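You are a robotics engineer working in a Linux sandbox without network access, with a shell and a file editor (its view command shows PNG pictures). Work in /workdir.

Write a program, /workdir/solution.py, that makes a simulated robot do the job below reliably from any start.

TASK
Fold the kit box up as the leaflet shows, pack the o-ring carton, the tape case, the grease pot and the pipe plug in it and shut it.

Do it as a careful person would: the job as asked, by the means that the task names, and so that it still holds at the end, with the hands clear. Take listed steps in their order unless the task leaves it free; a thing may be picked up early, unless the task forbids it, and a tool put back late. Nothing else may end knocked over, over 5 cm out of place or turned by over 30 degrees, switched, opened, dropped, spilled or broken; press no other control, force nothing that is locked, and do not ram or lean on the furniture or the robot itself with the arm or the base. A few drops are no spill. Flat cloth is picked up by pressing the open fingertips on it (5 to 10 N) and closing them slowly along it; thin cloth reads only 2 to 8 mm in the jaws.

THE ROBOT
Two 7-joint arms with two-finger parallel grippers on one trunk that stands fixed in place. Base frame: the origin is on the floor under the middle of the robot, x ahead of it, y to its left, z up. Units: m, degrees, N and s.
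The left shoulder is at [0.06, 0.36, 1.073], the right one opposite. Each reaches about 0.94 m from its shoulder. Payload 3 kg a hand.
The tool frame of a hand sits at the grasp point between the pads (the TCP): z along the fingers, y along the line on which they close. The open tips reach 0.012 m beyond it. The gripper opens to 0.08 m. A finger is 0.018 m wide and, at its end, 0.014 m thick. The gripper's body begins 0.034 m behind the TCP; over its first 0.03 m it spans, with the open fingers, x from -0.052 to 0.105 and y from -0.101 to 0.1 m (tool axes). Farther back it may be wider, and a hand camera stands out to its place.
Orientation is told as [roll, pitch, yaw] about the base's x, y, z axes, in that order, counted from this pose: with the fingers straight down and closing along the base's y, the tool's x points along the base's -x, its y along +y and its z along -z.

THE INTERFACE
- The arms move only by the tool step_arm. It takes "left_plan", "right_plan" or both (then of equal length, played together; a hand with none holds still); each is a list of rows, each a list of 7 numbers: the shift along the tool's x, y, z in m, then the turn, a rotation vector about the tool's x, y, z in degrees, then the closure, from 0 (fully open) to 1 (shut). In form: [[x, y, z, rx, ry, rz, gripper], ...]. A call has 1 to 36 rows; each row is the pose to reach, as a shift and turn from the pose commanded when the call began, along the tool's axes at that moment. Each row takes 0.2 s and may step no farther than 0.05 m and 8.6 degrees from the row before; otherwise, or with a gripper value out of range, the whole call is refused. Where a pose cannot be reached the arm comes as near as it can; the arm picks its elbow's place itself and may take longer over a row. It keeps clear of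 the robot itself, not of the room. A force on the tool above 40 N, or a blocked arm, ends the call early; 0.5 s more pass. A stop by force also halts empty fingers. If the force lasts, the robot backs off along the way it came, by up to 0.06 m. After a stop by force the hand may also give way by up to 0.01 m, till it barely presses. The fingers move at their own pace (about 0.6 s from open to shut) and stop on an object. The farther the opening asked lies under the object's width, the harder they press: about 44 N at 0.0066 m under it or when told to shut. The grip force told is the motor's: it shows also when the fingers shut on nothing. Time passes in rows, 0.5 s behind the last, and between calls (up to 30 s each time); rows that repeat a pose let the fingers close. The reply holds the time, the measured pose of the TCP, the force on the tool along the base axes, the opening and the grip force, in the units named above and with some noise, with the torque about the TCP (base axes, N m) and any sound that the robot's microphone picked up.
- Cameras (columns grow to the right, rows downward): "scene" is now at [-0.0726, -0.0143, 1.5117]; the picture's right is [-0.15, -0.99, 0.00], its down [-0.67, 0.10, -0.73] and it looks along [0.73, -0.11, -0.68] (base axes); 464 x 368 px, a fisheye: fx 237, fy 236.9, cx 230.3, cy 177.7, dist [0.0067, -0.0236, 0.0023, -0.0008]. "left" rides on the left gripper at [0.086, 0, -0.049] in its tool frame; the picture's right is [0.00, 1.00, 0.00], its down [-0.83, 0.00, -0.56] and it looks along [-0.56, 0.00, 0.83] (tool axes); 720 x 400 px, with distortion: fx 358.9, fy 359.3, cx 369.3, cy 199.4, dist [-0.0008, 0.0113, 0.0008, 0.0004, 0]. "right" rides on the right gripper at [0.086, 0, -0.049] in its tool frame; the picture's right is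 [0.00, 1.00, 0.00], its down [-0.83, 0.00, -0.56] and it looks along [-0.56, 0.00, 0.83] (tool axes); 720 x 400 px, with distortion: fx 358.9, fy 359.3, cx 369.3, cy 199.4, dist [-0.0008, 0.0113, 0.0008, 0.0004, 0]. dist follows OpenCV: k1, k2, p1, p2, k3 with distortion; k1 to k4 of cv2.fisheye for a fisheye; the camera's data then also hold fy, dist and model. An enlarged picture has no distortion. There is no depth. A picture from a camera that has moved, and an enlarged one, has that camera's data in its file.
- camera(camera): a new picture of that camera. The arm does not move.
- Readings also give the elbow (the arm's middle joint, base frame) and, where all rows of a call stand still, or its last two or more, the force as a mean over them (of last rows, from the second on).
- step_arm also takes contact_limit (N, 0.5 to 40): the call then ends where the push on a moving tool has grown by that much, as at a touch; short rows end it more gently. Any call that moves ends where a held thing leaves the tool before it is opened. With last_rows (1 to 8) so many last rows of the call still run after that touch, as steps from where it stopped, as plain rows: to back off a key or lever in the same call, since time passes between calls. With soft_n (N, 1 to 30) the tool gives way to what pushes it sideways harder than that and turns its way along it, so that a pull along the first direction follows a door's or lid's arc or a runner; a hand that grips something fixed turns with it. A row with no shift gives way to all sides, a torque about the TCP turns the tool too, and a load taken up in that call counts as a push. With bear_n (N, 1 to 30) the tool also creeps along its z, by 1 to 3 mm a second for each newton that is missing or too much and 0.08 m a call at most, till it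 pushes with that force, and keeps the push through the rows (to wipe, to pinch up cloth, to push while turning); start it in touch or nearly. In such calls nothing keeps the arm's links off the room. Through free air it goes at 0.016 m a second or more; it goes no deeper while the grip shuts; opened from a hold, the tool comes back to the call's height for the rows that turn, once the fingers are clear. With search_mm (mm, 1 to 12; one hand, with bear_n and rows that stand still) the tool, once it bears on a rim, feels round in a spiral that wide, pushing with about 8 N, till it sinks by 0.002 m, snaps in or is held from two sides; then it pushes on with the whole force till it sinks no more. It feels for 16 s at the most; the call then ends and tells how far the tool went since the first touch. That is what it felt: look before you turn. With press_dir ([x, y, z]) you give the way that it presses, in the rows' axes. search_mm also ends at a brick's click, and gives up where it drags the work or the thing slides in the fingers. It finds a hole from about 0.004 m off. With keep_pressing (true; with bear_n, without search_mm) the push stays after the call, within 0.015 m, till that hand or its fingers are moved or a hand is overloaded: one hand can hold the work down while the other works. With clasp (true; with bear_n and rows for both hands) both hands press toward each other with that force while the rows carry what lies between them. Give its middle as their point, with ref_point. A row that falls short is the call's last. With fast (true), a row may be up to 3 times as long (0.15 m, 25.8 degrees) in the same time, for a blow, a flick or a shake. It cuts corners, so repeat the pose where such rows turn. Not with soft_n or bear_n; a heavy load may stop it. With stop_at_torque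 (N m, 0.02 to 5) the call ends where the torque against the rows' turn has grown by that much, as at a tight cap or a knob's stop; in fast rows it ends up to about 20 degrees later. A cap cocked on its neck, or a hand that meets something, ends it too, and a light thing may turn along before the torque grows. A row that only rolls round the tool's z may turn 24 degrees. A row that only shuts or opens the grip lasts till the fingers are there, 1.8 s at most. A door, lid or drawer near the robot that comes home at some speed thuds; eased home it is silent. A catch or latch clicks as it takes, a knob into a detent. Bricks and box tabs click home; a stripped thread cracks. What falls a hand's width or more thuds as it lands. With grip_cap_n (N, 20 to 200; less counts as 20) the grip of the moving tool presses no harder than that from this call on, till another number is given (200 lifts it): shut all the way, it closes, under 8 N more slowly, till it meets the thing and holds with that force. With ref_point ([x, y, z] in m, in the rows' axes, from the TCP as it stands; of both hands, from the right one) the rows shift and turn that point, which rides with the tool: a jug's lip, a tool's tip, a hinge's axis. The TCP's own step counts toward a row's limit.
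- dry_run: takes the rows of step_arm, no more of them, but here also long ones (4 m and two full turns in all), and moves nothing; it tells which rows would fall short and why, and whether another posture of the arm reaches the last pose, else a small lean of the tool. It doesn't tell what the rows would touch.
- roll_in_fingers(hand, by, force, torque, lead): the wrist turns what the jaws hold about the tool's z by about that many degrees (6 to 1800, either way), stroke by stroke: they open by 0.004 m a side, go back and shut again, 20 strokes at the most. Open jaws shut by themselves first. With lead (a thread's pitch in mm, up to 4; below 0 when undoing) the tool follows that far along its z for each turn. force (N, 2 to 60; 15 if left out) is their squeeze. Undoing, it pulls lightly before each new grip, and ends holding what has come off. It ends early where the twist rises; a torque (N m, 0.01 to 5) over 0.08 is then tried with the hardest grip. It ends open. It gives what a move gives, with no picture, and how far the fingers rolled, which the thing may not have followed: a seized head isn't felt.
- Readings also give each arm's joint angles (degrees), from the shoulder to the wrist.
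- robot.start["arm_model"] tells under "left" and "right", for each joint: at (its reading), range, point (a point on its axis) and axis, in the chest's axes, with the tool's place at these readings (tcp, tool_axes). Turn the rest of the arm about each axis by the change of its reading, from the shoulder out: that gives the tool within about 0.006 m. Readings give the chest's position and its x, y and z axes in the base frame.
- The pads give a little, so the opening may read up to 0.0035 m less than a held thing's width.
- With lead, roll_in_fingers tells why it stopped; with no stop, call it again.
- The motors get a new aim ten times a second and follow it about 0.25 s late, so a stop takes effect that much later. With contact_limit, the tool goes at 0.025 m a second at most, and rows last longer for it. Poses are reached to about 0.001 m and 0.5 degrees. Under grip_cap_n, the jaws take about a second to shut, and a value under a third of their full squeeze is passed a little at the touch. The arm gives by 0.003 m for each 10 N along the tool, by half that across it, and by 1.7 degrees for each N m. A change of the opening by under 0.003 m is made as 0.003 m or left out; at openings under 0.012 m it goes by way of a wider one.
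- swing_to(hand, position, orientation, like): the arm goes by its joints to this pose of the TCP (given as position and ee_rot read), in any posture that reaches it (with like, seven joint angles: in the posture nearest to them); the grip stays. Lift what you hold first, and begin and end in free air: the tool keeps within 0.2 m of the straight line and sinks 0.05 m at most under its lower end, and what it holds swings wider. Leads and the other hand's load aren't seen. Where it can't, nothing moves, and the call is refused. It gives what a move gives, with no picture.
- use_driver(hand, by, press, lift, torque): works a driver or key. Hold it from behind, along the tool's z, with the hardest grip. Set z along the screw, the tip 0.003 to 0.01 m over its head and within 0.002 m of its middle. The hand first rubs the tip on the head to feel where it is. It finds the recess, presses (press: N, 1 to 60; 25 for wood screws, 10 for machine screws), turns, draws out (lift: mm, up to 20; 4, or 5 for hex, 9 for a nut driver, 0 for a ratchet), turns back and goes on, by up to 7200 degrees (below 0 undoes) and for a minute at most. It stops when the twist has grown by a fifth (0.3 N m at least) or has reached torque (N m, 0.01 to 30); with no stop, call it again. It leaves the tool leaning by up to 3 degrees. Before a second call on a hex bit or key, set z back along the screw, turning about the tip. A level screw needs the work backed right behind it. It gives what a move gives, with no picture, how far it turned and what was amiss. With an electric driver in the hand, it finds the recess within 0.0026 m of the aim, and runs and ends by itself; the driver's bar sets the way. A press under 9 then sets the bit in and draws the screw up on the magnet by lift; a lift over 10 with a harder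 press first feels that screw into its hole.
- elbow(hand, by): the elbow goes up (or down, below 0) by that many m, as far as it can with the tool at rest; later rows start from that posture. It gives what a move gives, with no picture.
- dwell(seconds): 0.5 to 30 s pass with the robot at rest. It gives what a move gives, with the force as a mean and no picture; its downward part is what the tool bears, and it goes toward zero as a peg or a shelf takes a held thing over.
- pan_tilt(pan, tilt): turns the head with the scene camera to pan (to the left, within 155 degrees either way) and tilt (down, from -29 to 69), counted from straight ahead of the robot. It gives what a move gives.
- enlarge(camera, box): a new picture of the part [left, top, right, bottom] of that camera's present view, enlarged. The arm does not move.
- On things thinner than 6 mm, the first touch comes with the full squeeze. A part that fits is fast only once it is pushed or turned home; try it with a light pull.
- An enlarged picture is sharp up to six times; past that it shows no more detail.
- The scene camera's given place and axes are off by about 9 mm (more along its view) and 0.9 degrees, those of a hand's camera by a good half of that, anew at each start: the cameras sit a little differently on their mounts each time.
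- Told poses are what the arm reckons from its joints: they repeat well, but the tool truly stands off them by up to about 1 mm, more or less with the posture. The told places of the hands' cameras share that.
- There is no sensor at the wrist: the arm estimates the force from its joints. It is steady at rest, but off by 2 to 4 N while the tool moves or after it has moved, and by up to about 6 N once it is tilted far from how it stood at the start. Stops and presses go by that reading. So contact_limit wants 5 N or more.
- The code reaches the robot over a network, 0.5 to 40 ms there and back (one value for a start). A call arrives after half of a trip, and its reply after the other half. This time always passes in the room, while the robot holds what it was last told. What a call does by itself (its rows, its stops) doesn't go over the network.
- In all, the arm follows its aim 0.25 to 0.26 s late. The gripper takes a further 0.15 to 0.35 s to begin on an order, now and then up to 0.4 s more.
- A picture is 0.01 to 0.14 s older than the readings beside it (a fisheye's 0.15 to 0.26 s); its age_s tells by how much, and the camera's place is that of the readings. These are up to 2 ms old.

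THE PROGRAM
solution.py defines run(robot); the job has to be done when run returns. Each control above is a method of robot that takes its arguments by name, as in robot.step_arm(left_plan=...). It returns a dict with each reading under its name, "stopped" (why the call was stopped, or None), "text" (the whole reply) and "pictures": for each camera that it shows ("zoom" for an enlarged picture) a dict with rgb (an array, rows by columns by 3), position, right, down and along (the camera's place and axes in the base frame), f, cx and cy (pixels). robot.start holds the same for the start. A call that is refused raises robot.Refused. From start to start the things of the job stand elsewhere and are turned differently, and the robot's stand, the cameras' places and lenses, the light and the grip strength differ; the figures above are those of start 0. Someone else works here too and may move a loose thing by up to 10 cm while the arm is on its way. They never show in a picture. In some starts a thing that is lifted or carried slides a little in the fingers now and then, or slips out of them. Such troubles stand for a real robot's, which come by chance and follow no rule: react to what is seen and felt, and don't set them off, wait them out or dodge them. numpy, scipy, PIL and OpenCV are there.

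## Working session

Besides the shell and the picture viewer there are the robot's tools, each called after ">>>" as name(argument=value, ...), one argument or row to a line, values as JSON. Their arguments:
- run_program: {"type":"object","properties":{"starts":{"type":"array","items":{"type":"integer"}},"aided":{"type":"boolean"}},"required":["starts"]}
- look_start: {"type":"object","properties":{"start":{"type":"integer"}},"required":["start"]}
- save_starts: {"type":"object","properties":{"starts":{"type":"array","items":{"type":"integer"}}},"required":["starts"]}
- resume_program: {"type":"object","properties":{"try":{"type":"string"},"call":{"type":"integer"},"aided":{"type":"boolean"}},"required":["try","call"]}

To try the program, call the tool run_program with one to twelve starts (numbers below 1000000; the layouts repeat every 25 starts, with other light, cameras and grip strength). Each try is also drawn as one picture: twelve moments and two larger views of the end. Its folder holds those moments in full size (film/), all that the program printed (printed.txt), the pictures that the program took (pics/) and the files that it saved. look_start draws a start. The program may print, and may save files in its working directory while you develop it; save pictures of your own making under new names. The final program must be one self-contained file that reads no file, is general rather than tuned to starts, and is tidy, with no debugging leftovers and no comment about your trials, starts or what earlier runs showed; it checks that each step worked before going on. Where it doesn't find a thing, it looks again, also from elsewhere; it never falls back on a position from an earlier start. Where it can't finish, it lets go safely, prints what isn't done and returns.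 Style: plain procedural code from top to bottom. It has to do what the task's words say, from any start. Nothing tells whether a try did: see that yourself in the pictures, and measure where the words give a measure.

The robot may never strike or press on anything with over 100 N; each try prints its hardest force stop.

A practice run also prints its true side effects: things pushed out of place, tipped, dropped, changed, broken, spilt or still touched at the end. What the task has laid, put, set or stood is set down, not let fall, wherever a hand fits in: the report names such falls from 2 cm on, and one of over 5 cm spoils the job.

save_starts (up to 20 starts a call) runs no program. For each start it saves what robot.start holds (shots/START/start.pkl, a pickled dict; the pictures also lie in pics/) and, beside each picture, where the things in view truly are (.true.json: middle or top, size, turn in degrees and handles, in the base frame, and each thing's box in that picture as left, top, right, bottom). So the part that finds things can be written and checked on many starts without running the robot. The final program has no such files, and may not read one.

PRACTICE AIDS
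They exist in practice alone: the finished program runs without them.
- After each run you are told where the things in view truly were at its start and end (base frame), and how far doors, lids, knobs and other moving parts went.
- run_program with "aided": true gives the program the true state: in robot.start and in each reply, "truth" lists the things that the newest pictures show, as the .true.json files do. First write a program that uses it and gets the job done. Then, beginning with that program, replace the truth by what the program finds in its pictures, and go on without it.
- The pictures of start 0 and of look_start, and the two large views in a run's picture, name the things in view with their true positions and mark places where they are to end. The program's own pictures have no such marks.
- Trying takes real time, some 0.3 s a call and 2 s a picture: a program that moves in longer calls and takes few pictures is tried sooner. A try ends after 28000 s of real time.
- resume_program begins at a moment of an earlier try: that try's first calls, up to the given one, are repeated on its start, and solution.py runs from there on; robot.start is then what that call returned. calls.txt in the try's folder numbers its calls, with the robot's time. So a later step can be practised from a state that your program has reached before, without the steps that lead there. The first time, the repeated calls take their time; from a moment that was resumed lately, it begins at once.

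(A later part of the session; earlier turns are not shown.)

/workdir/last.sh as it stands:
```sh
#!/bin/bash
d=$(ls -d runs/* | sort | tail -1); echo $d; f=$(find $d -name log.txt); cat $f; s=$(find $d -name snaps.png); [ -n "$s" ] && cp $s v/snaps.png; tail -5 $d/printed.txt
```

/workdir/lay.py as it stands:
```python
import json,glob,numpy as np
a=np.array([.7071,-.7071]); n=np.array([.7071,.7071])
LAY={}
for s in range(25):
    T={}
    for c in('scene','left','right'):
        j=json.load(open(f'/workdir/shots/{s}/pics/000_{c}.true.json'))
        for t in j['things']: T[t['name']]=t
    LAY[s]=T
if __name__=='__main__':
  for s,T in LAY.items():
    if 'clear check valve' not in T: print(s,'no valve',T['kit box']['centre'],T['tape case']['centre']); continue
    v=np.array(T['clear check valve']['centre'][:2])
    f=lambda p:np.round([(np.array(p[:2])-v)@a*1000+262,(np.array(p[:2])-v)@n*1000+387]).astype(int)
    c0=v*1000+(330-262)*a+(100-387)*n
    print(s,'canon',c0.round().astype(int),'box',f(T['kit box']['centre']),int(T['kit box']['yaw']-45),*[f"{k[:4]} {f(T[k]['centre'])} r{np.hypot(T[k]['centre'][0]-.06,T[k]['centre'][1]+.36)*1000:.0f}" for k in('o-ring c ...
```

```bash
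cd /workdir && ./last.sh
```

```text
runs/046_start15
frame [ 626.  -126.7  -42.8] 7
#82 flap held t=248 L[-269.4   40.2   21.5] F[-0.  1. -0.] g2.8 q[ 33 -45  18 -66] R[ 45.2 -86.9  25.7] F[-1.  0. -1.] g2.8 q[  33  -10   42 -122] | LBE=86 LLW=94 LF=85 RBE=86 RLW=94 RS=89 box[ 0. -0.  2.] y-0 t0
#83 lifted t=253 L[-133.4   39.7  209. ] F[-1. -0.  2.] g2.8 q[ 36 -26 119 -84] R[-24.5 -87.   25.5] F[-2. -1. -3.] g2.8 q[  36   -9   36 -116] | BW=81 LBE=89 lid=10 LF=38 RBE=89 box[-69.  -0.   2.] y-0 t1
#84 released t=257 L[-190.5   40.   188.8] F[-0.  0. -0.] g39.8 q[ 46 -22  84 -81] R[ 44.7 -87.2  25.9] F[-2.  1. -2.] g2.8 q[  33   -9   42 -122] | BW=33 LBE=87 LF=70 RBE=87 box[ 0. -0.  2.] y-0 t0
#85 ramp 30.0 t=261 L[-266.4 -110.    16.4] F[ 0.  2. -1.] g79.8 q[ 24 -50  13  48] |  box[-1. -1.  2.] y-0 t0
#86 ramp 37.5 t=262 L[-249.3 -110.5   34.4] F[-0.  2.  1.] g79.8 q[ 26 -49  14  47] |  box[-1. -1.  2.] y-0 t0
#87 ramp 45.0 t=264 L[-230.9 -109.8   50.4] F[0. 1. 0.] g79.8 q[ 27 -47  14  45] | BW=40 box[-1. -1.  2.] y-0 t0
#88 ramp 52.5 t=265 L[-209.3 -110.    63.8] F[-1.  2.  1.] g79.8 q[ 28 -46  15  44] | BW=47 box[-1. -1.  2.] y-0 t0
#89 ramp 60.0 t=266 L[-185.8 -109.7   74.7] F[-1.  2. -0.] g79.8 q[ 27 -46  15  43] | BW=54 lid=3 box[-1. -1.  2.] y-0 t0
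#90 ramp 67.5 t=267 L[-160.8 -110.7   84.1] F[-0.  2.  2.] g79.8 q[ 27 -46  16  43] | BW=60 lid=4 box[-1. -1.  2.] y-0 t0
#91 ramp 75.0 t=268 L[-135.7 -110.2   89.1] F[-2.  3.  1.] g79.8 q[ 27 -45  18  42] | BW=67 lid=5 box[-1. -1.  2.] y-0 t0
#92 ramp 82.5 t=269 L[-111.4 -110.2   92. ] F[-1.  3. -0.] g79.8 q[ 28 -43  20  39] | BW=74 lid=6 box[-1. -1.  2.] y-0 t0
#93 ramp 90.0 t=270 L[ -86.8 -110.2   91.5] F[-1.  2.  0.] g79.8 q[ 28 -42  23  37] | BW=87 LBE=89 RBE=89 box[ 1. -1.  2.] y-0 t0
#94 upright t=273 L[ -64.6 -110.3   84. ] F[-4.  3.  1.] g79.8 q[ 27 -42  25  36] | BW=91 lid=28 box[ 2. -0.  2.] y-0 t0
#95 backstop t=279 L[-133.5 -110.1   79.8] F[1. 2. 1.] g79.8 q[ 25 -46  17  42] R[  88.5 -110.2   37.2] F[ 0. -0. -1.] g80.1 q[  33   -8   49 -128] | BW=60 LBE=88 lid=15 RBE=87 box[ 1. -1.  2.] y-0 t0
#96 lid 70 t=283 L[  -6.1 -110.2   77.8] F[-0.  2.  2.] g79.8 q[ 28 -41  31  32] | BW=90 LBE=90 lid=69 RBE=90 box[ 0. -0.  1.] y1 t0
#97 tuck t=288 R[76.4  9.4 56.4] F[ 0.  1. -3.] g80.1 q[ 67 -60  66 -92] | lid=68 LF=98 box[ 0. -0.  1.] y1 t0
#99 lid 163 t=289 L[  -4.4 -110.5   74.1] F[-1.  1.  3.] g79.8 q[ 27 -41  31  32] | FW=89 LS=90 lid=72 LF=100 WT=89 box[ 0. -0.  1.] y1 t0
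#100 lid 166 t=290 L[  -3.2 -110.5   68.7] F[-1.  2.  1.] g79.8 q[ 27 -41  31  32] | lid=77 LF=97 box[-1. -1.  1.] y1 t0
#101 lid 169 t=291 L[  -1.7 -110.    65.1] F[-2.  1.  3.] g79.8 q[ 27 -41  30  32] | lid=80 box[-1. -0.  1.] y2 t0
#102 home t=298 L[   0.  -110.1   49.5] F[-3.  4. 13.] g80.1 q[ 25 -42  30  33] R[111.6   9.7  64.9] F[ 2.  1. -2.] g80.1 q[ 66 -58  69 -96] | lid=92 LF=88 box[-1. -1.  1.] y2 t0
#103 up53 t=300 L[  -0.9 -109.8   53.5] F[-1.  1.  1.] g79.8 q[ 26 -41  30  32] | BW=88 RBE=89 box[ 0. -0.  1.] y2 t0
#104 up60 t=301 L[  -0.6 -110.1   60.1] F[-0.  1. -0.] g79.8 q[ 26 -41  30  32] | lid=91 box[ 0. -0.  1.] y2 t0
#105 up75 t=303 L[  -0.2 -110.4   74.8] F[0. 3. 1.] g79.8 q[ 27 -40  31  31] |  box[ 0. -0.  1.] y2 t0
#106 free t=305 L[-130.  -110.3  200.3] F[0. 3. 0.] g79.8 q[ 42 -27  29  27] R[127.  -50.4 149.3] F[-2.  1. -2.] g80.1 q[ 75 -54  73 -98] |  box[ 0. -0.  1.] y2 t0
#107 later t=310 L[-130.  -110.1  200.5] F[-0.  2.  0.] g79.8 q[ 42 -27  29  27] R[127.  -50.5 149.6] F[-1.  1. -1.] g80.1 q[ 75 -54  73 -98] |  box[ 0. -0.  1.] y2 t0
91.2 87.3
#108 later t=314 L[-130.1 -110.1  200.5] F[-0.  2.  0.] g79.8 q[ 42 -27  29  27] R[127.  -50.5 149.6] F[-1.  1. -1.] g80.1 q[ 75 -54  73 -98] |  box[ 0. -0.  1.] y2 t0
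91.2 87.3
#109 later t=319 L[-130.1 -110.1  200.5] F[-0.  2.  0.] g79.8 q[ 42 -27  29  27] R[127.  -50.5 149.6] F[-1.  1. -1.] g80.1 q[ 75 -54  73 -98] |  box[ 0. -0.  1.] y2 t0
91.2 87.3
real 198
```

>>> resume_program(
  try="046_start15",
  call=94,
  aided=true,
)

```text
start 15: the program ran to its end; ended at 380 s after 44 calls; force stops 0; side effects: none; picture: runs/047_start15/film.png
truly, at the start (base frame, m): kit box middle [0.621, -0.054, 0.761], turned 53.0 degrees; o-ring carton middle [0.851, -0.284, 0.775], turned -46.0 degrees; kit box inside top [0.62, -0.053, 0.763], turned 53.0 degrees; tape case middle [0.915, -0.352, 0.774], turned -46.0 degrees; grease pot middle [0.791, -0.343, 0.775], turned -46.0 degrees; pipe plug middle [0.856, -0.41, 0.775], turned -31.0 degrees; kit box back wall middle [0.54, 0.006, 0.761], turned to 0.0 degrees (shut 90.0, open 0.0); kit box right side middle [0.687, 0.035, 0.761], turned to -0.0 degrees (shut 90.0, open 0.0); kit box right back ear middle [0.606, 0.095, 0.761], turned to -0.0 degrees (shut 90.0, open 0.0); outlet tailpiece middle [0.753, 0.084, 0.791], turned -159.0 degrees; outlet union nut middle [0.746, 0.101, 0.791], turned 21.0 degrees; clear check valve middle [0.724, 0.158, 0.791], turned 21.0 degrees; kit box front wall middle [0.702, -0.114, 0.761], turned to 0.0 degrees (shut 90.0, open 0.0); kit box lid middle [0.463, 0.063, 0.761], turned to -0.0 degrees (shut 90.0, open 0.0); kit box right lid wing middle [0.521, 0.145, 0.761], turned to 0.0 degrees (shut 90.0, open 0.0); kit box right front ear middle [0.769, -0.026, 0.761], turned to 0.0 degrees (shut 90.0, open 0.0)
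truly, at the end (base frame, m): kit box middle [0.626, -0.128, 0.761], turned 48.0 degrees; kit box wall top middle [0.681, -0.177, 0.81], turned to 89.0 degrees (shut 90.0, open 0.0); kit box front wall middle [0.683, -0.179, 0.786], turned to 89.4 degrees (shut 90.0, open 0.0); kit box lid flap middle [0.675, -0.171, 0.79], turned to 87.2 degrees (shut 90.0, open 0.0); kit box lid middle [0.621, -0.123, 0.81], turned to 92.4 degrees (shut 90.0, open 0.0); kit box left lid wing middle [0.569, -0.185, 0.792], turned to 94.0 degrees (shut 90.0, open 0.0); kit box left side middle [0.569, -0.192, 0.786], turned to 90.1 degrees (shut 90.0, open 0.0); kit box back wall middle [0.568, -0.076, 0.786], turned to 87.4 degrees (shut 90.0, open 0.0); kit box right lid wing middle [0.677, -0.065, 0.792], turned to 93.8 degrees (shut 90.0, open 0.0); kit box right side middle [0.684, -0.063, 0.786], turned to 89.5 degrees (shut 90.0, open 0.0); green goods tray middle [0.853, -0.346, 0.766], turned -46.0 degrees; outlet tailpiece middle [0.753, 0.084, 0.791], turned -159.0 degrees; outlet union nut middle [0.746, 0.101, 0.791], turned 21.0 degrees; clear check valve middle [0.724, 0.158, 0.791], turned 21.0 degrees
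truly, parts that move: kit box back wall turns from 90 (shut) to 0 (open) degrees: 0 at the start, 0 to 90.6 on the way, 87.4 at the end; kit box right side turns from 90 (shut) to 0 (open) degrees: -0 at the start, -0 to 89.5 on the way, 89.5 at the end; kit box right back ear turns from 90 (shut) to 0 (open) degrees: -0 at the start, -0 to 90.8 on the way, 90.8 at the end; kit box front wall turns from 90 (shut) to 0 (open) degrees: 0 at the start, 0 to 89.4 on the way, 89.4 at the end; kit box lid turns from 90 (shut) to 0 (open) degrees: -0 at the start, -0 to 92.4 on the way, 92.4 at the end; kit box right lid wing turns from 90 (shut) to 0 (open) degrees: 0 at the start, 0 to 93.9 on the way, 93.8 at the end; kit box right front ear turns from 90 (shut) to 0 (open) degrees: 0 at the start, 0 to 89.6 on the way, 89.6 at the end; kit box lid flap turns from 90 (shut) to 0 (open) degrees: 77.2 at the start, 38 to 99.6 on the way, 87.2 at the end
```

```bash
cd /workdir && ./last.sh
```

```text
runs/047_start15
#95 free t=278 L[-223.1 -110.    79.6] F[ 1.  2. -0.] g79.8 q[ 23 -53   9  51] R[ 53.  -86.3  89.8] F[-0.  0. -1.] g29.7 q[  36   -6   49 -124] | BW=42 LBE=87 LLW=94 LS=90 lid=11 LF=70 RLW=94 box[ 0. -0.  1.] y-0 t0
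frame [ 625.6 -127.   -42.5] 3
#96 over tape case t=280 R[350.4  14.8  84.6] F[-1. -1. -3.] g74.5 q[  26  -34   35 -164] |  box[0. 0. 1.] y-0 t0
23
#98 gripped t=285 R[367.5  30.8  11.1] F[-0.  1. -1.] g51.0 q[  25  -34   37 -168] |  box[0. 0. 1.] y-0 t0
#99 over box t=289 R[-24.3 -26.6  95.5] F[ 1. -1. -3.] g51.0 q[  29  -20   38 -100] |  box[0. 0. 1.] y-0 t0
#101 low t=290 R[-24.  -26.2  27.1] F[-0. -1.  1.] g51.0 q[ 24 -26  32 -96] | RBE=87 RS=89 box[0. 0. 1.] y-0 t0
   STOP 102 stopped in row 6 (right hand): the force on the tool changed by as much as was asked; the commanded pose now lies on the row's line, as far along as the tool got
#102 down t=292 R[-23.8 -26.   18.6] F[-1. -1. -1.] g51.0 q[ 23 -26  31 -96] |  box[0. 0. 1.] y-0 t0
#103 placed t=295 R[-23.1 -26.9  95.6] F[-0.  0. -1.] g60.8 q[  29  -20   38 -100] |  box[0. 0. 1.] y-0 t0
tape case [-27.  -26.2  13. ] 0 -46.49093040256789
#104 over o-ring carton t=297 R[267.6  35.9  83.1] F[-0. -2. -1.] g60.8 q[  19  -24   60 -118] |  box[0. 0. 1.] y-0 t0
6
#106 gripped t=302 R[273.3  36.   10.1] F[-0.  0. -0.] g36.7 q[  17  -25   56 -118] |  box[0. 0. 1.] y-0 t0
#107 over box t=305 R[29.3 26.2 95.8] F[-1. -0. -2.] g36.7 q[  26  -21   45 -104] |  box[0. 0. 1.] y-0 t0
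#109 low t=306 R[28.3 27.  21.6] F[-1.  1. -0.] g36.7 q[  23  -25   39 -101] | FW=89 RFE=90 WT=89 box[0. 0. 1.] y-0 t0
   STOP 110 stopped in row 6 (right hand): the force on the tool changed by as much as was asked; the commanded pose now lies on the row's line, as far along as the tool got
#110 down t=308 R[28.8 27.3 11.8] F[ 1. -1. -1.] g36.7 q[  22  -25   38 -101] |  box[0. 0. 1.] y-0 t0
#111 placed t=311 R[28.9 26.6 96.1] F[-0. -2. -2.] g46.8 q[  27  -21   46 -104] |  box[0. 0. 1.] y-0 t0
o-ring carton [28.4 27.3 14. ] 0 0.5090695974321093
#112 over grease pot t=314 R[267.6 -48.1  85.3] F[-1.  1. -0.] g57.7 q[  29  -27   57 -166] |  box[0. 0. 1.] y-0 t0
0
#114 gripped t=319 R[267.8 -48.3  10.4] F[-0. -1.  2.] g35.0 q[  27  -29   52 -166] |  box[0. 0. 1.] y-0 t0
#115 over box t=322 R[ 34.1 -36.5  95.8] F[-1. -0. -0.] g35.0 q[  28  -20   40 -107] |  box[0. 0. 1.] y-0 t0
#117 low t=324 R[ 34.2 -36.3  18.4] F[-0.  0.  0.] g35.0 q[  23  -26   33 -103] |  box[0. 0. 1.] y-0 t0
#118 down t=325 R[ 34.  -36.4   9.5] F[ 0. -1.  3.] g35.0 q[  23  -26   32 -102] |  box[0. 0. 1.] y-0 t0
#119 placed t=328 R[ 34.2 -36.9  95.3] F[-0. -1. -2.] g45.1 q[  28  -20   40 -106] |  box[0. 0. 1.] y-0 t0
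grease pot [ 34.8 -35.9  14. ] 0 -47.49093040256789
#120 over pipe plug t=331 R[358.2 -55.6  84.5] F[-1.  1. -2.] g54.0 q[  27  -27   61 -170] |  box[0. 0. 1.] y-0 t0
4
#122 gripped t=336 R[361.3 -53.3  10.6] F[-1. -0.  1.] g31.4 q[  25  -28   58 -170] |  box[0. 0. 1.] y-0 t0
#123 over box t=340 R[-31.4  37.6  96. ] F[ 1. -1. -1.] g31.1 q[ 28 -21  44 -98] |  box[0. 0. 1.] y-0 t0
#125 low t=342 R[-31.9  38.1  20. ] F[-1. -0. -0.] g31.1 q[ 24 -26  37 -95] |  box[0. 0. 1.] y-0 t0
   STOP 126 stopped in row 6 (right hand): the force on the tool changed by as much as was asked; the commanded pose now lies on the row's line, as far along as the tool got
#126 down t=344 R[-32.1  38.1   9.6] F[-0.  1. -1.] g31.1 q[ 23 -26  36 -94] |  box[0. 0. 1.] y-0 t0
#127 placed t=347 R[-32.2  37.3  95.7] F[-1.  0. -2.] g41.2 q[ 28 -21  44 -97] |  box[0. 0. 1.] y-0 t0
pipe plug [-31.3  37.7  14. ] 0 -27.49093040256789
frame [ 626.1 -127.   -42.7] 4
#129 backstop t=350 L[-133.7 -109.8   79.3] F[0. 1. 0.] g79.8 q[ 26 -46  17  42] R[  88.8 -110.1   38.9] F[-0.  1. -1.] g80.1 q[  32   -6   49 -129] | BW=60 LBE=88 lid=15 box[-0. -0.  1.] y-0 t0
#130 lid 70 t=354 L[  -6.  -110.2   77.7] F[-2.  1.  2.] g79.8 q[ 27 -40  31  31] | BW=90 LBE=90 lid=69 RBE=90 box[ 1. -0.  1.] y1 t0
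#131 tuck t=359 R[76.6  9.8 57. ] F[-0. -1. -1.] g80.1 q[ 65 -58  66 -92] | LF=100 box[ 2. -1.  1.] y1 t0
#133 lid 163 t=360 L[  -4.7 -109.4   73.6] F[-2.  2.  2.] g79.8 q[ 27 -40  30  31] | lid=72 box[-0. -0.  1.] y1 t0
#134 lid 166 t=361 L[  -3.5 -109.8   69.2] F[0. 1. 2.] g79.8 q[ 26 -40  30  31] | lid=76 LF=97 box[-0. -0.  1.] y1 t0
#135 lid 169 t=362 L[  -2.4 -109.9   65.2] F[-1.  1.  1.] g79.8 q[ 26 -40  30  32] | lid=80 LF=96 box[-0. -0.  1.] y1 t0
#136 home t=369 L[   0.1 -110.    49.4] F[-3.  2. 14.] g79.8 q[ 24 -42  29  33] R[111.9   9.9  65.4] F[-1. -0. -1.] g80.1 q[ 66 -58  69 -96] | lid=92 LF=88 RBE=91 box[ 1. -1.  1.] y1 t0
#137 free t=376 L[-130.1 -109.5  200.3] F[-1.  3. -0.] g79.8 q[ 41 -26  29  27] R[127.1 -48.8 150.5] F[-0.  0. -1.] g80.1 q[ 74 -53  73 -98] | BW=87 LF=87 box[ 1. -1.  1.] y1 t0
#138 later t=380 L[-130.1 -109.5  200.3] F[-1.  3. -0.] g79.8 q[ 41 -26  29  27] R[127.2 -48.7 150.5] F[-0.  0. -1.] g80.1 q[ 74 -53  73 -98] |  box[ 1. -1.  1.] y1 t0
92.4 87.4
real 184
```

View /workdir/v/snaps.png

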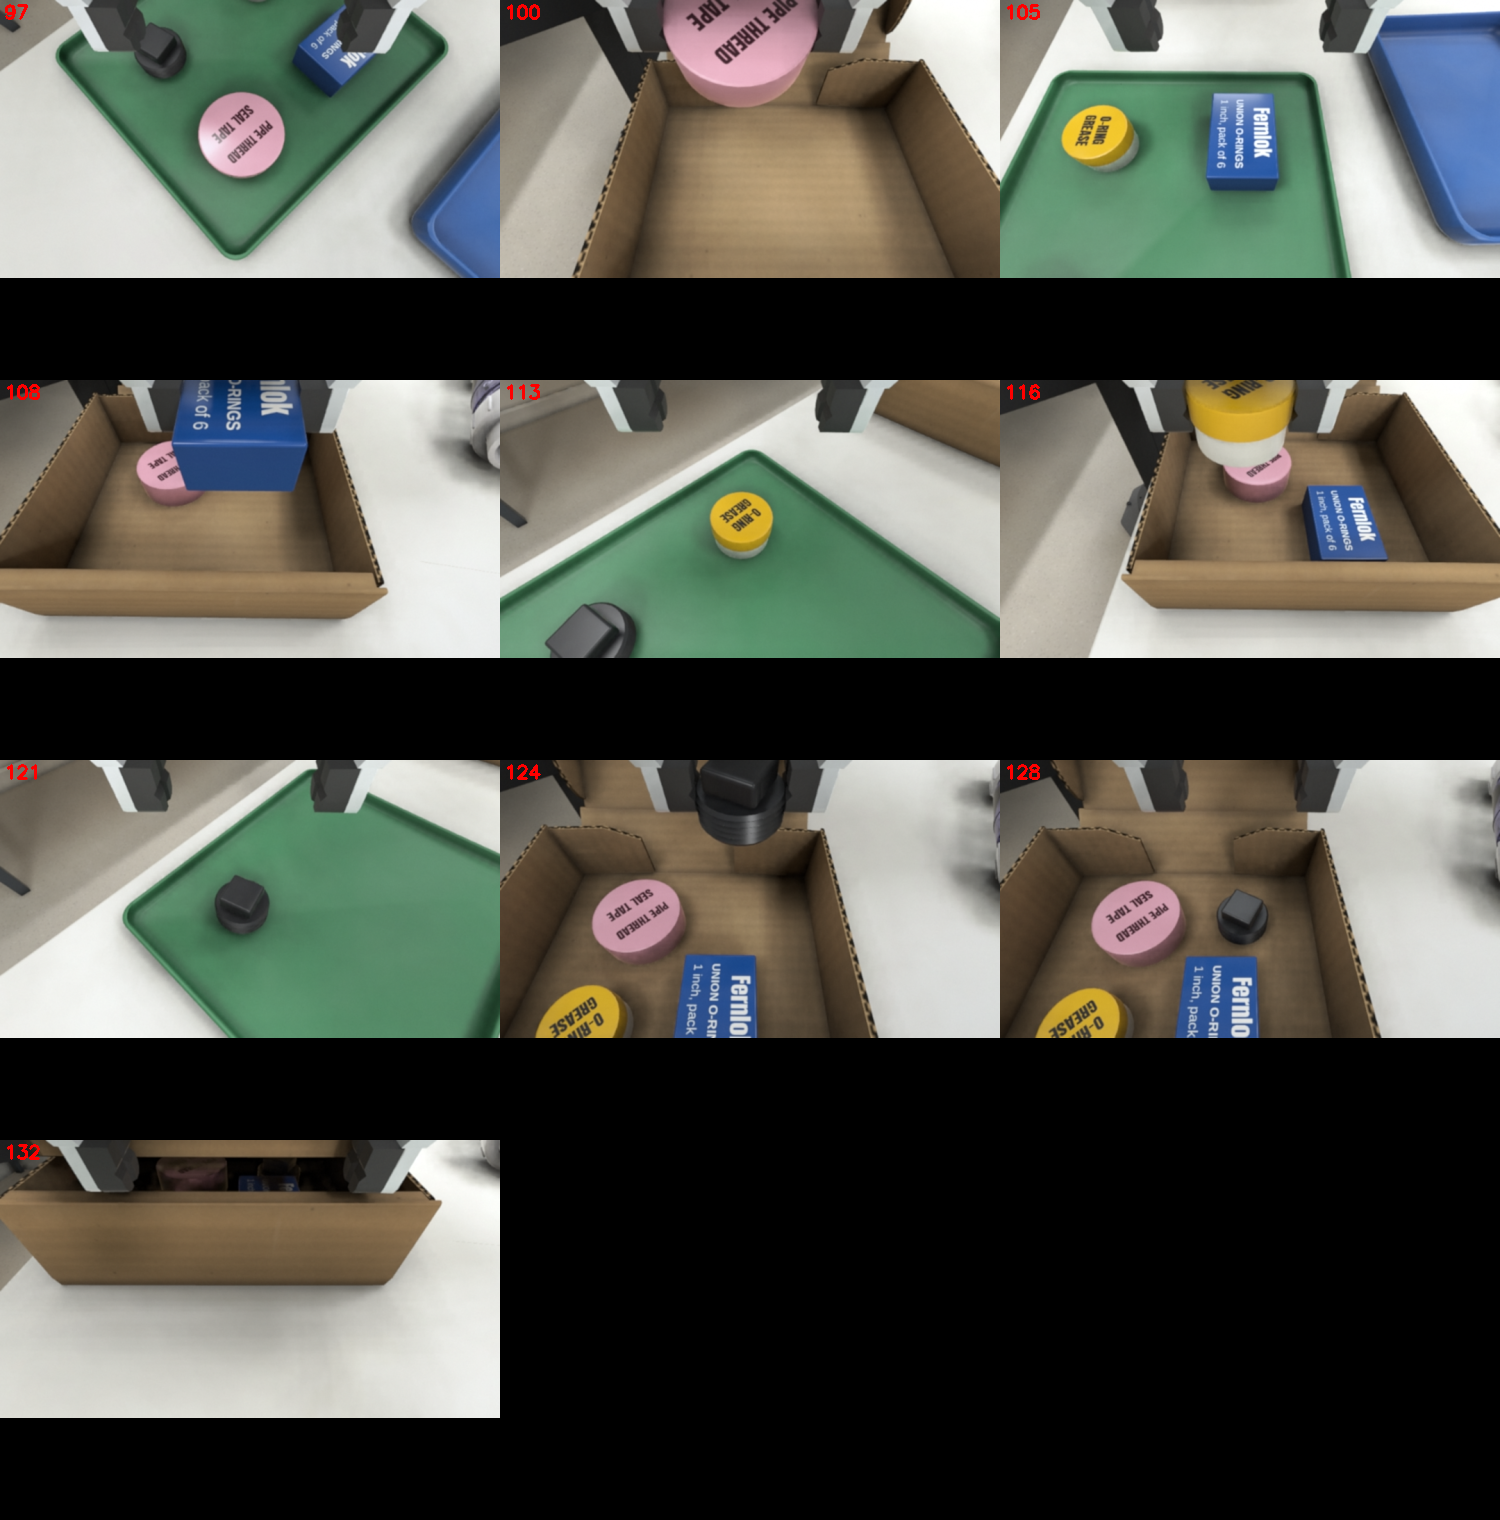

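```bash
cd /workdir; for r in 035 036; do sed -n '/^DEBUG=/,$p' runs/${r}_start15/solution.py | head -40; head -14 runs/${r}_start15/log.txt | cut -c1-220; done; cat runs/030_start15/log.txt | cut -c1-200
```

```text
DEBUG=True
def rep(tag,h='right'):
    ok=play(); r=S['reply']; T=truth(); m=to_frame(measured(h,90))
    A=[T[n]['now'] if n in T else np.nan for n in ('front wall','wall top','inner wall')]; C=np.cumsum(A)
    tip=np.array([76.5,1.5])+sum(L*np.array([cos(c),sin(c)]) for L,c in zip((48,6.5,48.5),C))
    log(f"#{S['n']}",tag,'ok' if ok else 'STOP',m[:3],'gap',round(m[6],1),'ff',r['right_finger_force'],'F',force(h).round(0),A,'tab',tip.round(2).tolist()); keep()
def job():
    shift('right',w=7.5,step=5); stay('right',1); sync()
    shift("left", gap=44); stay("left", 3); shift('left',w=90); to('left',pose((-120,60),120,0)); rep('low')
    to('right',pose((72.7,-45),7.5,90,gap=0)); stay('right',6); rep('pinch')
    shift('right',w=-3,step=2.5); stay('right',2); rep('bear')
    shift('right',gap=14); stay('right',4); rep('open')
    shift('right',w=-6,step=2.5); stay('right',2); rep('more')
    shift('right',gap=30); stay('right',4); rep('open')
    shift('right',w=75,step=15); rep('up')
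    to("right", pose((72.7, 0), 75, 180)); to("right", pose((72.7, 0), 56, 180), 12)
    for w in (50,45,40):
        to("right", pose((72.7, 0), w, 180), 2); stay("right", 2); rep(f'top{w}')
    shift('right',w=90,step=15); rep('up')
#51 low ok [ 71.  -45.2   7.4] gap 36.1 ff 1.9 F [-1. -0. -1.] [88.4, 96.3, 51.1] tab [44.1, 8.84]
#52 pinch ok [ 72.8 -45.1   8. ] gap 9.2 ff 34.8 F [0. 1. 0.] [89.9, 72.8, 107.5] tab [70.55, 2.93]
#53 bear ok [ 73.1 -44.8   7.8] gap 9.2 ff 35.2 F [-4. -7. 26.] [89.8, 74.4, 105.9] tab [70.5, 2.77]
#54 open ok [ 73.2 -45.    7.8] gap 14.3 ff 0.0 F [-1.  0. -2.] [89.6, 76.3, 102.6] tab [69.26, 2.6]
   ! 55 heard: click, click
#55 more ok [ 73.2 -43.8   4.9] gap 14.3 ff 0.1 F [ -3. -10.  25.] [89.6, 90.5, 88.7] tab [69.32, 1.0]
#56 open ok [ 73.1 -43.5   5. ] gap 30.2 ff 0.0 F [-1. -0.  2.] [89.4, 90.5, 88.6] tab [69.23, 1.03]
#57 up ok [ 73.2 -46.   74.2] gap 30.2 ff 0.0 F [-0.  1. -3.] [89.4, 90.5, 88.6] tab [69.23, 1.03]
#58 top50 ok [72.6 -0.  51.4] gap 79.5 ff 0.0 F [-1. -1.  3.] [89.4, 90.5, 88.6] tab [69.23, 1.03]
#59 top45 ok [72.6 -0.  51.3] gap 79.5 ff 0.0 F [-2. -5. 12.] [89.4, 90.5, 88.6] tab [69.23, 1.03]
#60 top40 ok [72.7  0.2 51.2] gap 79.5 ff 0.0 F [-3. -9. 24.] [89.4, 90.5, 88.6] tab [69.23, 1.03]
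#61 up ok [72.7  0.5 90.3] gap 79.8 ff 0.1 F [-1.  2.  0.] [89.4, 90.5, 88.6] tab [69.23, 1.03]
real 36
DEBUG=True
def job():
    to('right',pose((72.7,-45),90,90,gap=36)); go('turn')
    r=call('elbow',hand='right',by=0.3); log(r['text'][:200].replace('\n',' '), r['right_elbow'], r['right_joint angles']); state('elbow')
    locate()
    shift('right',w=25,step=25); stay('right'); shift('right',gap=0); stay('right',5)
    shift('right',(60,0),step=15); stay('right'); shift('right',gap=36); stay('right',3); shift('right',w=85); go('slid')
    S["frame"][:2] += turned((60, 0), S["frame"][2])
    wings()
    snap(where=(-150,0,20),half=60)
#62 turn t=163 R[ 73.4 -45.   89.9] F[-1. -0. -2.] g36.1 q[ 53 -42  45   0] | FW=89 IW=89 LBE=86 LFE=90 LS=89 RBE=86 RS=89 WT=90 box[1. 2. 2.] y0 t0
t: 164.7 left_position: [0.5303, 0.0361, 0.8921] left_ee_rot: [0.0, 0.1, -43.1] left_contact_force: [1.1, 1.9, 0.5] left_moment: [-0.3, 0.2, 0.05] left_grip_width: 0.0801 left_finger_force: 0.0 left_j [0.2521, -0.3211, 1
#63 elbow t=165 R[ 73.  -44.9  90.4] F[-1.  1.  1.] g36.1 q[ 13  -8  36 -22] |  box[1. 2. 2.] y0 t0
frame [578.8 -88.8 -43.1] 9
#64 slid t=171 R[131.6 -47.3  85.5] F[ 0.  0. -1.] g35.6 q[ 12  -9  38 -27] | IW=90 WT=89 box[58. -1.  2.] y0 t0
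#65 above t=172 L[-229.5   87.8   84.9] F[ 1.  2. -0.] g80.1 q[ 27 -12  32  -5] R[-175.5  -50.6   85.4] F[-1. -1. -2.] g49.6 q[ 18 -10  14  -2] |  box[-2. -1.  2.] y0 t0
frame [ 621.1 -128.7  -43.1] 9
#66 pry1 t=178 L[-231.3   78.3   17.5] F[-1. 15. -0.] g80.1 q[ 21 -20  24   2] R[-175.   -50.1    4.7] F[ -2. -10.  22.] g49.6 q[  8 -18   4   4] | RLW=23 box[-1.  2.  2.] y0 t0
#67 pry2 t=182 L[-229.8   62.9   32. ] F[-2.  8.  4.] g80.1 q[ 22 -18  25   2] | RLW=59 box[-1.  2.  2.] y0 t0
#69 folded t=195 L[-229.9   63.5    7.8] F[-1.  5.  7.] g0.0 q[ 43 -26  29 -90] | RLW=165 box[-1.  2.  2.] y0 t0
#70 done t=197 L[-230.   111.4   85.2] F[0. 4. 0.] g0.0 q[ 54 -18  40 -98] R[-174.3  -50.2   84.4] F[ 1.  1. -1.] g49.6 q[ 19 -10  14  -2] | RLW=94 box[-1.  1.  2.] y0 t0
#71 above t=200 L[-228.4   44.3   85.5] F[-1.  2.  1.] g40.0 q[ 57 -16  37 -94] R[-183.3  -88.3   84.8] F[-1. -1.  0.] g79.5 q[ 37 -17  24 -87] |  box[-1.  1.  2.] y0 t0
frame [ 621.4 -127.2  -42.6] 9
#72 pry1 t=206 L[-226.9   46.9    5.5] F[-5.  3. 24.] g40.0 q[ 44 -24  29 -91] R[-182.3  -76.4   14.7] F[  3. -10.  -3.] g80.1 q[ 25 -33  18 -75] | LLW=20 box[0. 3. 2.] y1 t0
frame [576.  -89.2 -43.2] 9
#24 ears t=78 L[-234.9    0.4   85.3] F[-0.  2. -2.] g80.1 q[ 30 -10  25   4] R[  94.6 -102.7   71.7] F[-0.  0. -1.] g36.1 q[   5   -2   30 -121] | LBE=-30 LFE=-27 LS=87 RS=87 box[-0.  0.  2.] y0 t0
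frame [576.  -89.2 -43.2] 9
#25 ear27 t=83 L[-235.3   -0.4    2.8] F[-6.  2. 20.] g80.1 q[ 18 -28  15  17] R[115.3 -53.1   9.3] F[-1. -0. -2.] g36.1 q[   4   -5   28 -119] | LFE=29 box[ 1. -1.  2.] y0 t0
#26 ear t=86 R[ 38.7 -45.4  27.7] F[-1.  2. -1.] g35.8 q[   6   -6   27 -111] | LFE=165 LS=78 box[1. 0. 2.] y0 t0
#27 up t=88 R[ 95.  -25.5  71.7] F[-1.  1. -2.] g36.1 q[   5   -3   36 -116] | LFE=88 box[1. 0. 2.] y0 t0
#28 ear27 t=91 R[115.7  52.7   9.5] F[1. 2. 0.] g36.1 q[   4   -4   39 -114] |  box[ 1. -1.  2.] y0 t0
#29 ear t=94 R[39.4 44.8 28.4] F[-0.  0. -3.] g36.1 q[   6   -6   36 -108] | RS=80 box[ 1. -1.  2.] y0 t0
#30 up t=96 R[95.5 23.9 71.7] F[-0. -0. -1.] g36.1 q[   6   -5   40 -113] |  box[ 1. -1.  2.] y0 t0
#31 ear27 t=101 R[-116.4   52.5    8.9] F[-1.  1. -0.] g36.1 q[ 57 -65  53 -60] | RS=85 box[ 1. -1.  2.] y0 t0
#32 ear t=104 R[-39.4  44.5  28.3] F[ 2. -0. -1.] g35.8 q[ 58 -63  54 -68] | RS=77 box[ 1. -1.  2.] y0 t0
#33 up t=106 R[-95.6  24.   72.3] F[-0.  1. -2.] g36.1 q[ 64 -60  54 -63] |  box[ 1. -1.  2.] y0 t0
#34 ear27 t=109 R[-116.7  -53.2    9.2] F[-1.  1. -2.] g36.1 q[ 59 -70  45 -54] | LBE=29 LS=84 box[ 1. -1.  2.] y0 t0
#35 ear t=112 R[-40.  -45.4  28.4] F[ 0.  2. -1.] g35.8 q[ 60 -66  47 -65] | LBE=162 LS=77 box[ 1. -1.  2.] y0 t0
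#36 up t=114 R[-95.6 -25.3  71.3] F[-1. -0. -0.] g36.1 q[ 67 -61  51 -61] | LBE=87 box[ 1. -1.  2.] y0 t0
#37 tap t=117 R[ 19.8 -68.4  29.6] F[ 1. -2. -2.] g36.1 q[ 61 -66  48 -72] | LS=92 box[1. 0. 2.] y0 t0
#38 ears done t=119 L[-235.3   -0.3   84.7] F[-1.  2. -1.] g80.1 q[ 31 -10  26   4] R[ 20.  -84.3  71.7] F[-2.  1. -1.] g36.1 q[ 68 -62  49 -74] | LS=88 box[1. 0. 2.] y0 t0
#41 front t=122 L[-35.1  90.1  85.1] F[0. 1. 0.] g44.0 q[ 24 -21  30   3] R[203.1 -44.9  84.2] F[-1.  0. -3.] g0.0 q[ 53 -32  63 -22] | RBE=87 RFE=88 box[1. 0. 2.] y0 t0
frame [577.  -89.7 -43.2] 9
#42 pinched t=124 L[-34.8  86.7  24.3] F[1. 2. 1.] g2.8 q[ 19 -25  24   6] R[203.4 -45.4  14.2] F[-1. -0. -1.] g0.0 q[ 49 -36  58 -22] | RS=90 box[1. 1. 2.] y0 t0
#43 pitched t=125 L[-38.7  85.8  30. ] F[-0.  2.  0.] g2.8 q[ 18 -27  12   8] | BW=8 box[-1. -1. 12.] y0 t8
#44 level t=127 L[-35.4  86.6  24.6] F[-3.  2.  3.] g2.8 q[ 20 -25  24   5] R[178. -45.  30.] F[ 2. -0. -1.] g0.0 q[ 50 -36  56 -19] | FW=16 RS=92 box[-1. -0.  5.] y-1 t2
#45 upright t=130 R[ 92.6 -45.6  92.6] F[ 1. -0. -2.] g0.0 q[ 54 -43  46  -1] | FW=83 LFE=89 RFE=89 RS=90 box[-1. -1.  2.] y-1 t1
#46 roll45 t=132 R[ 78.3 -45.8  83. ] F[ 3. -2. -1.] g35.3 q[ 53 -44  44   0] | FW=91 LFE=91 RFE=91 box[-3. -0.  2.] y-1 t0
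#47 flat t=133 R[ 64.9 -45.2  53.5] F[1. 0. 2.] g35.8 q[ 50 -47  41   3] | LS=89 box[-1. -0.  1.] y-1 t0
#49 45 t=135 R[ 70.1 -44.8  36.3] F[-2. -2.  8.] g36.1 q[ 48 -49  41   5] | IW=29 LS=90 RFE=90 WT=98 box[ 0. -0.  2.] y0 t0
#50 straddle t=136 R[ 69.8 -44.7  22. ] F[-3.  0.  4.] g36.4 q[ 46 -51  40   6] | IW=48 box[1. 1. 2.] y0 t0
#51 shut t=140 L[-34.8  86.3  24.5] F[1. 2. 0.] g44.5 q[ 19 -25  24   6] R[ 72.5 -44.9  21.5] F[-0.  0.  2.] g17.9 q[ 46 -50  40   4] | IW=78 WT=84 box[4. 1. 2.] y0 t0
#52 front done t=143 L[-34.7  86.5  84.9] F[ 1.  2. -0.] g44.5 q[ 23 -21  30   4] R[132.8 -45.1  84.9] F[-1.  0. -2.] g39.5 q[ 51 -44  48  -5] | FW=90 IW=108 LS=88 RS=88 WT=70 box[60.  1.  2.] y0 t0
real 186
```

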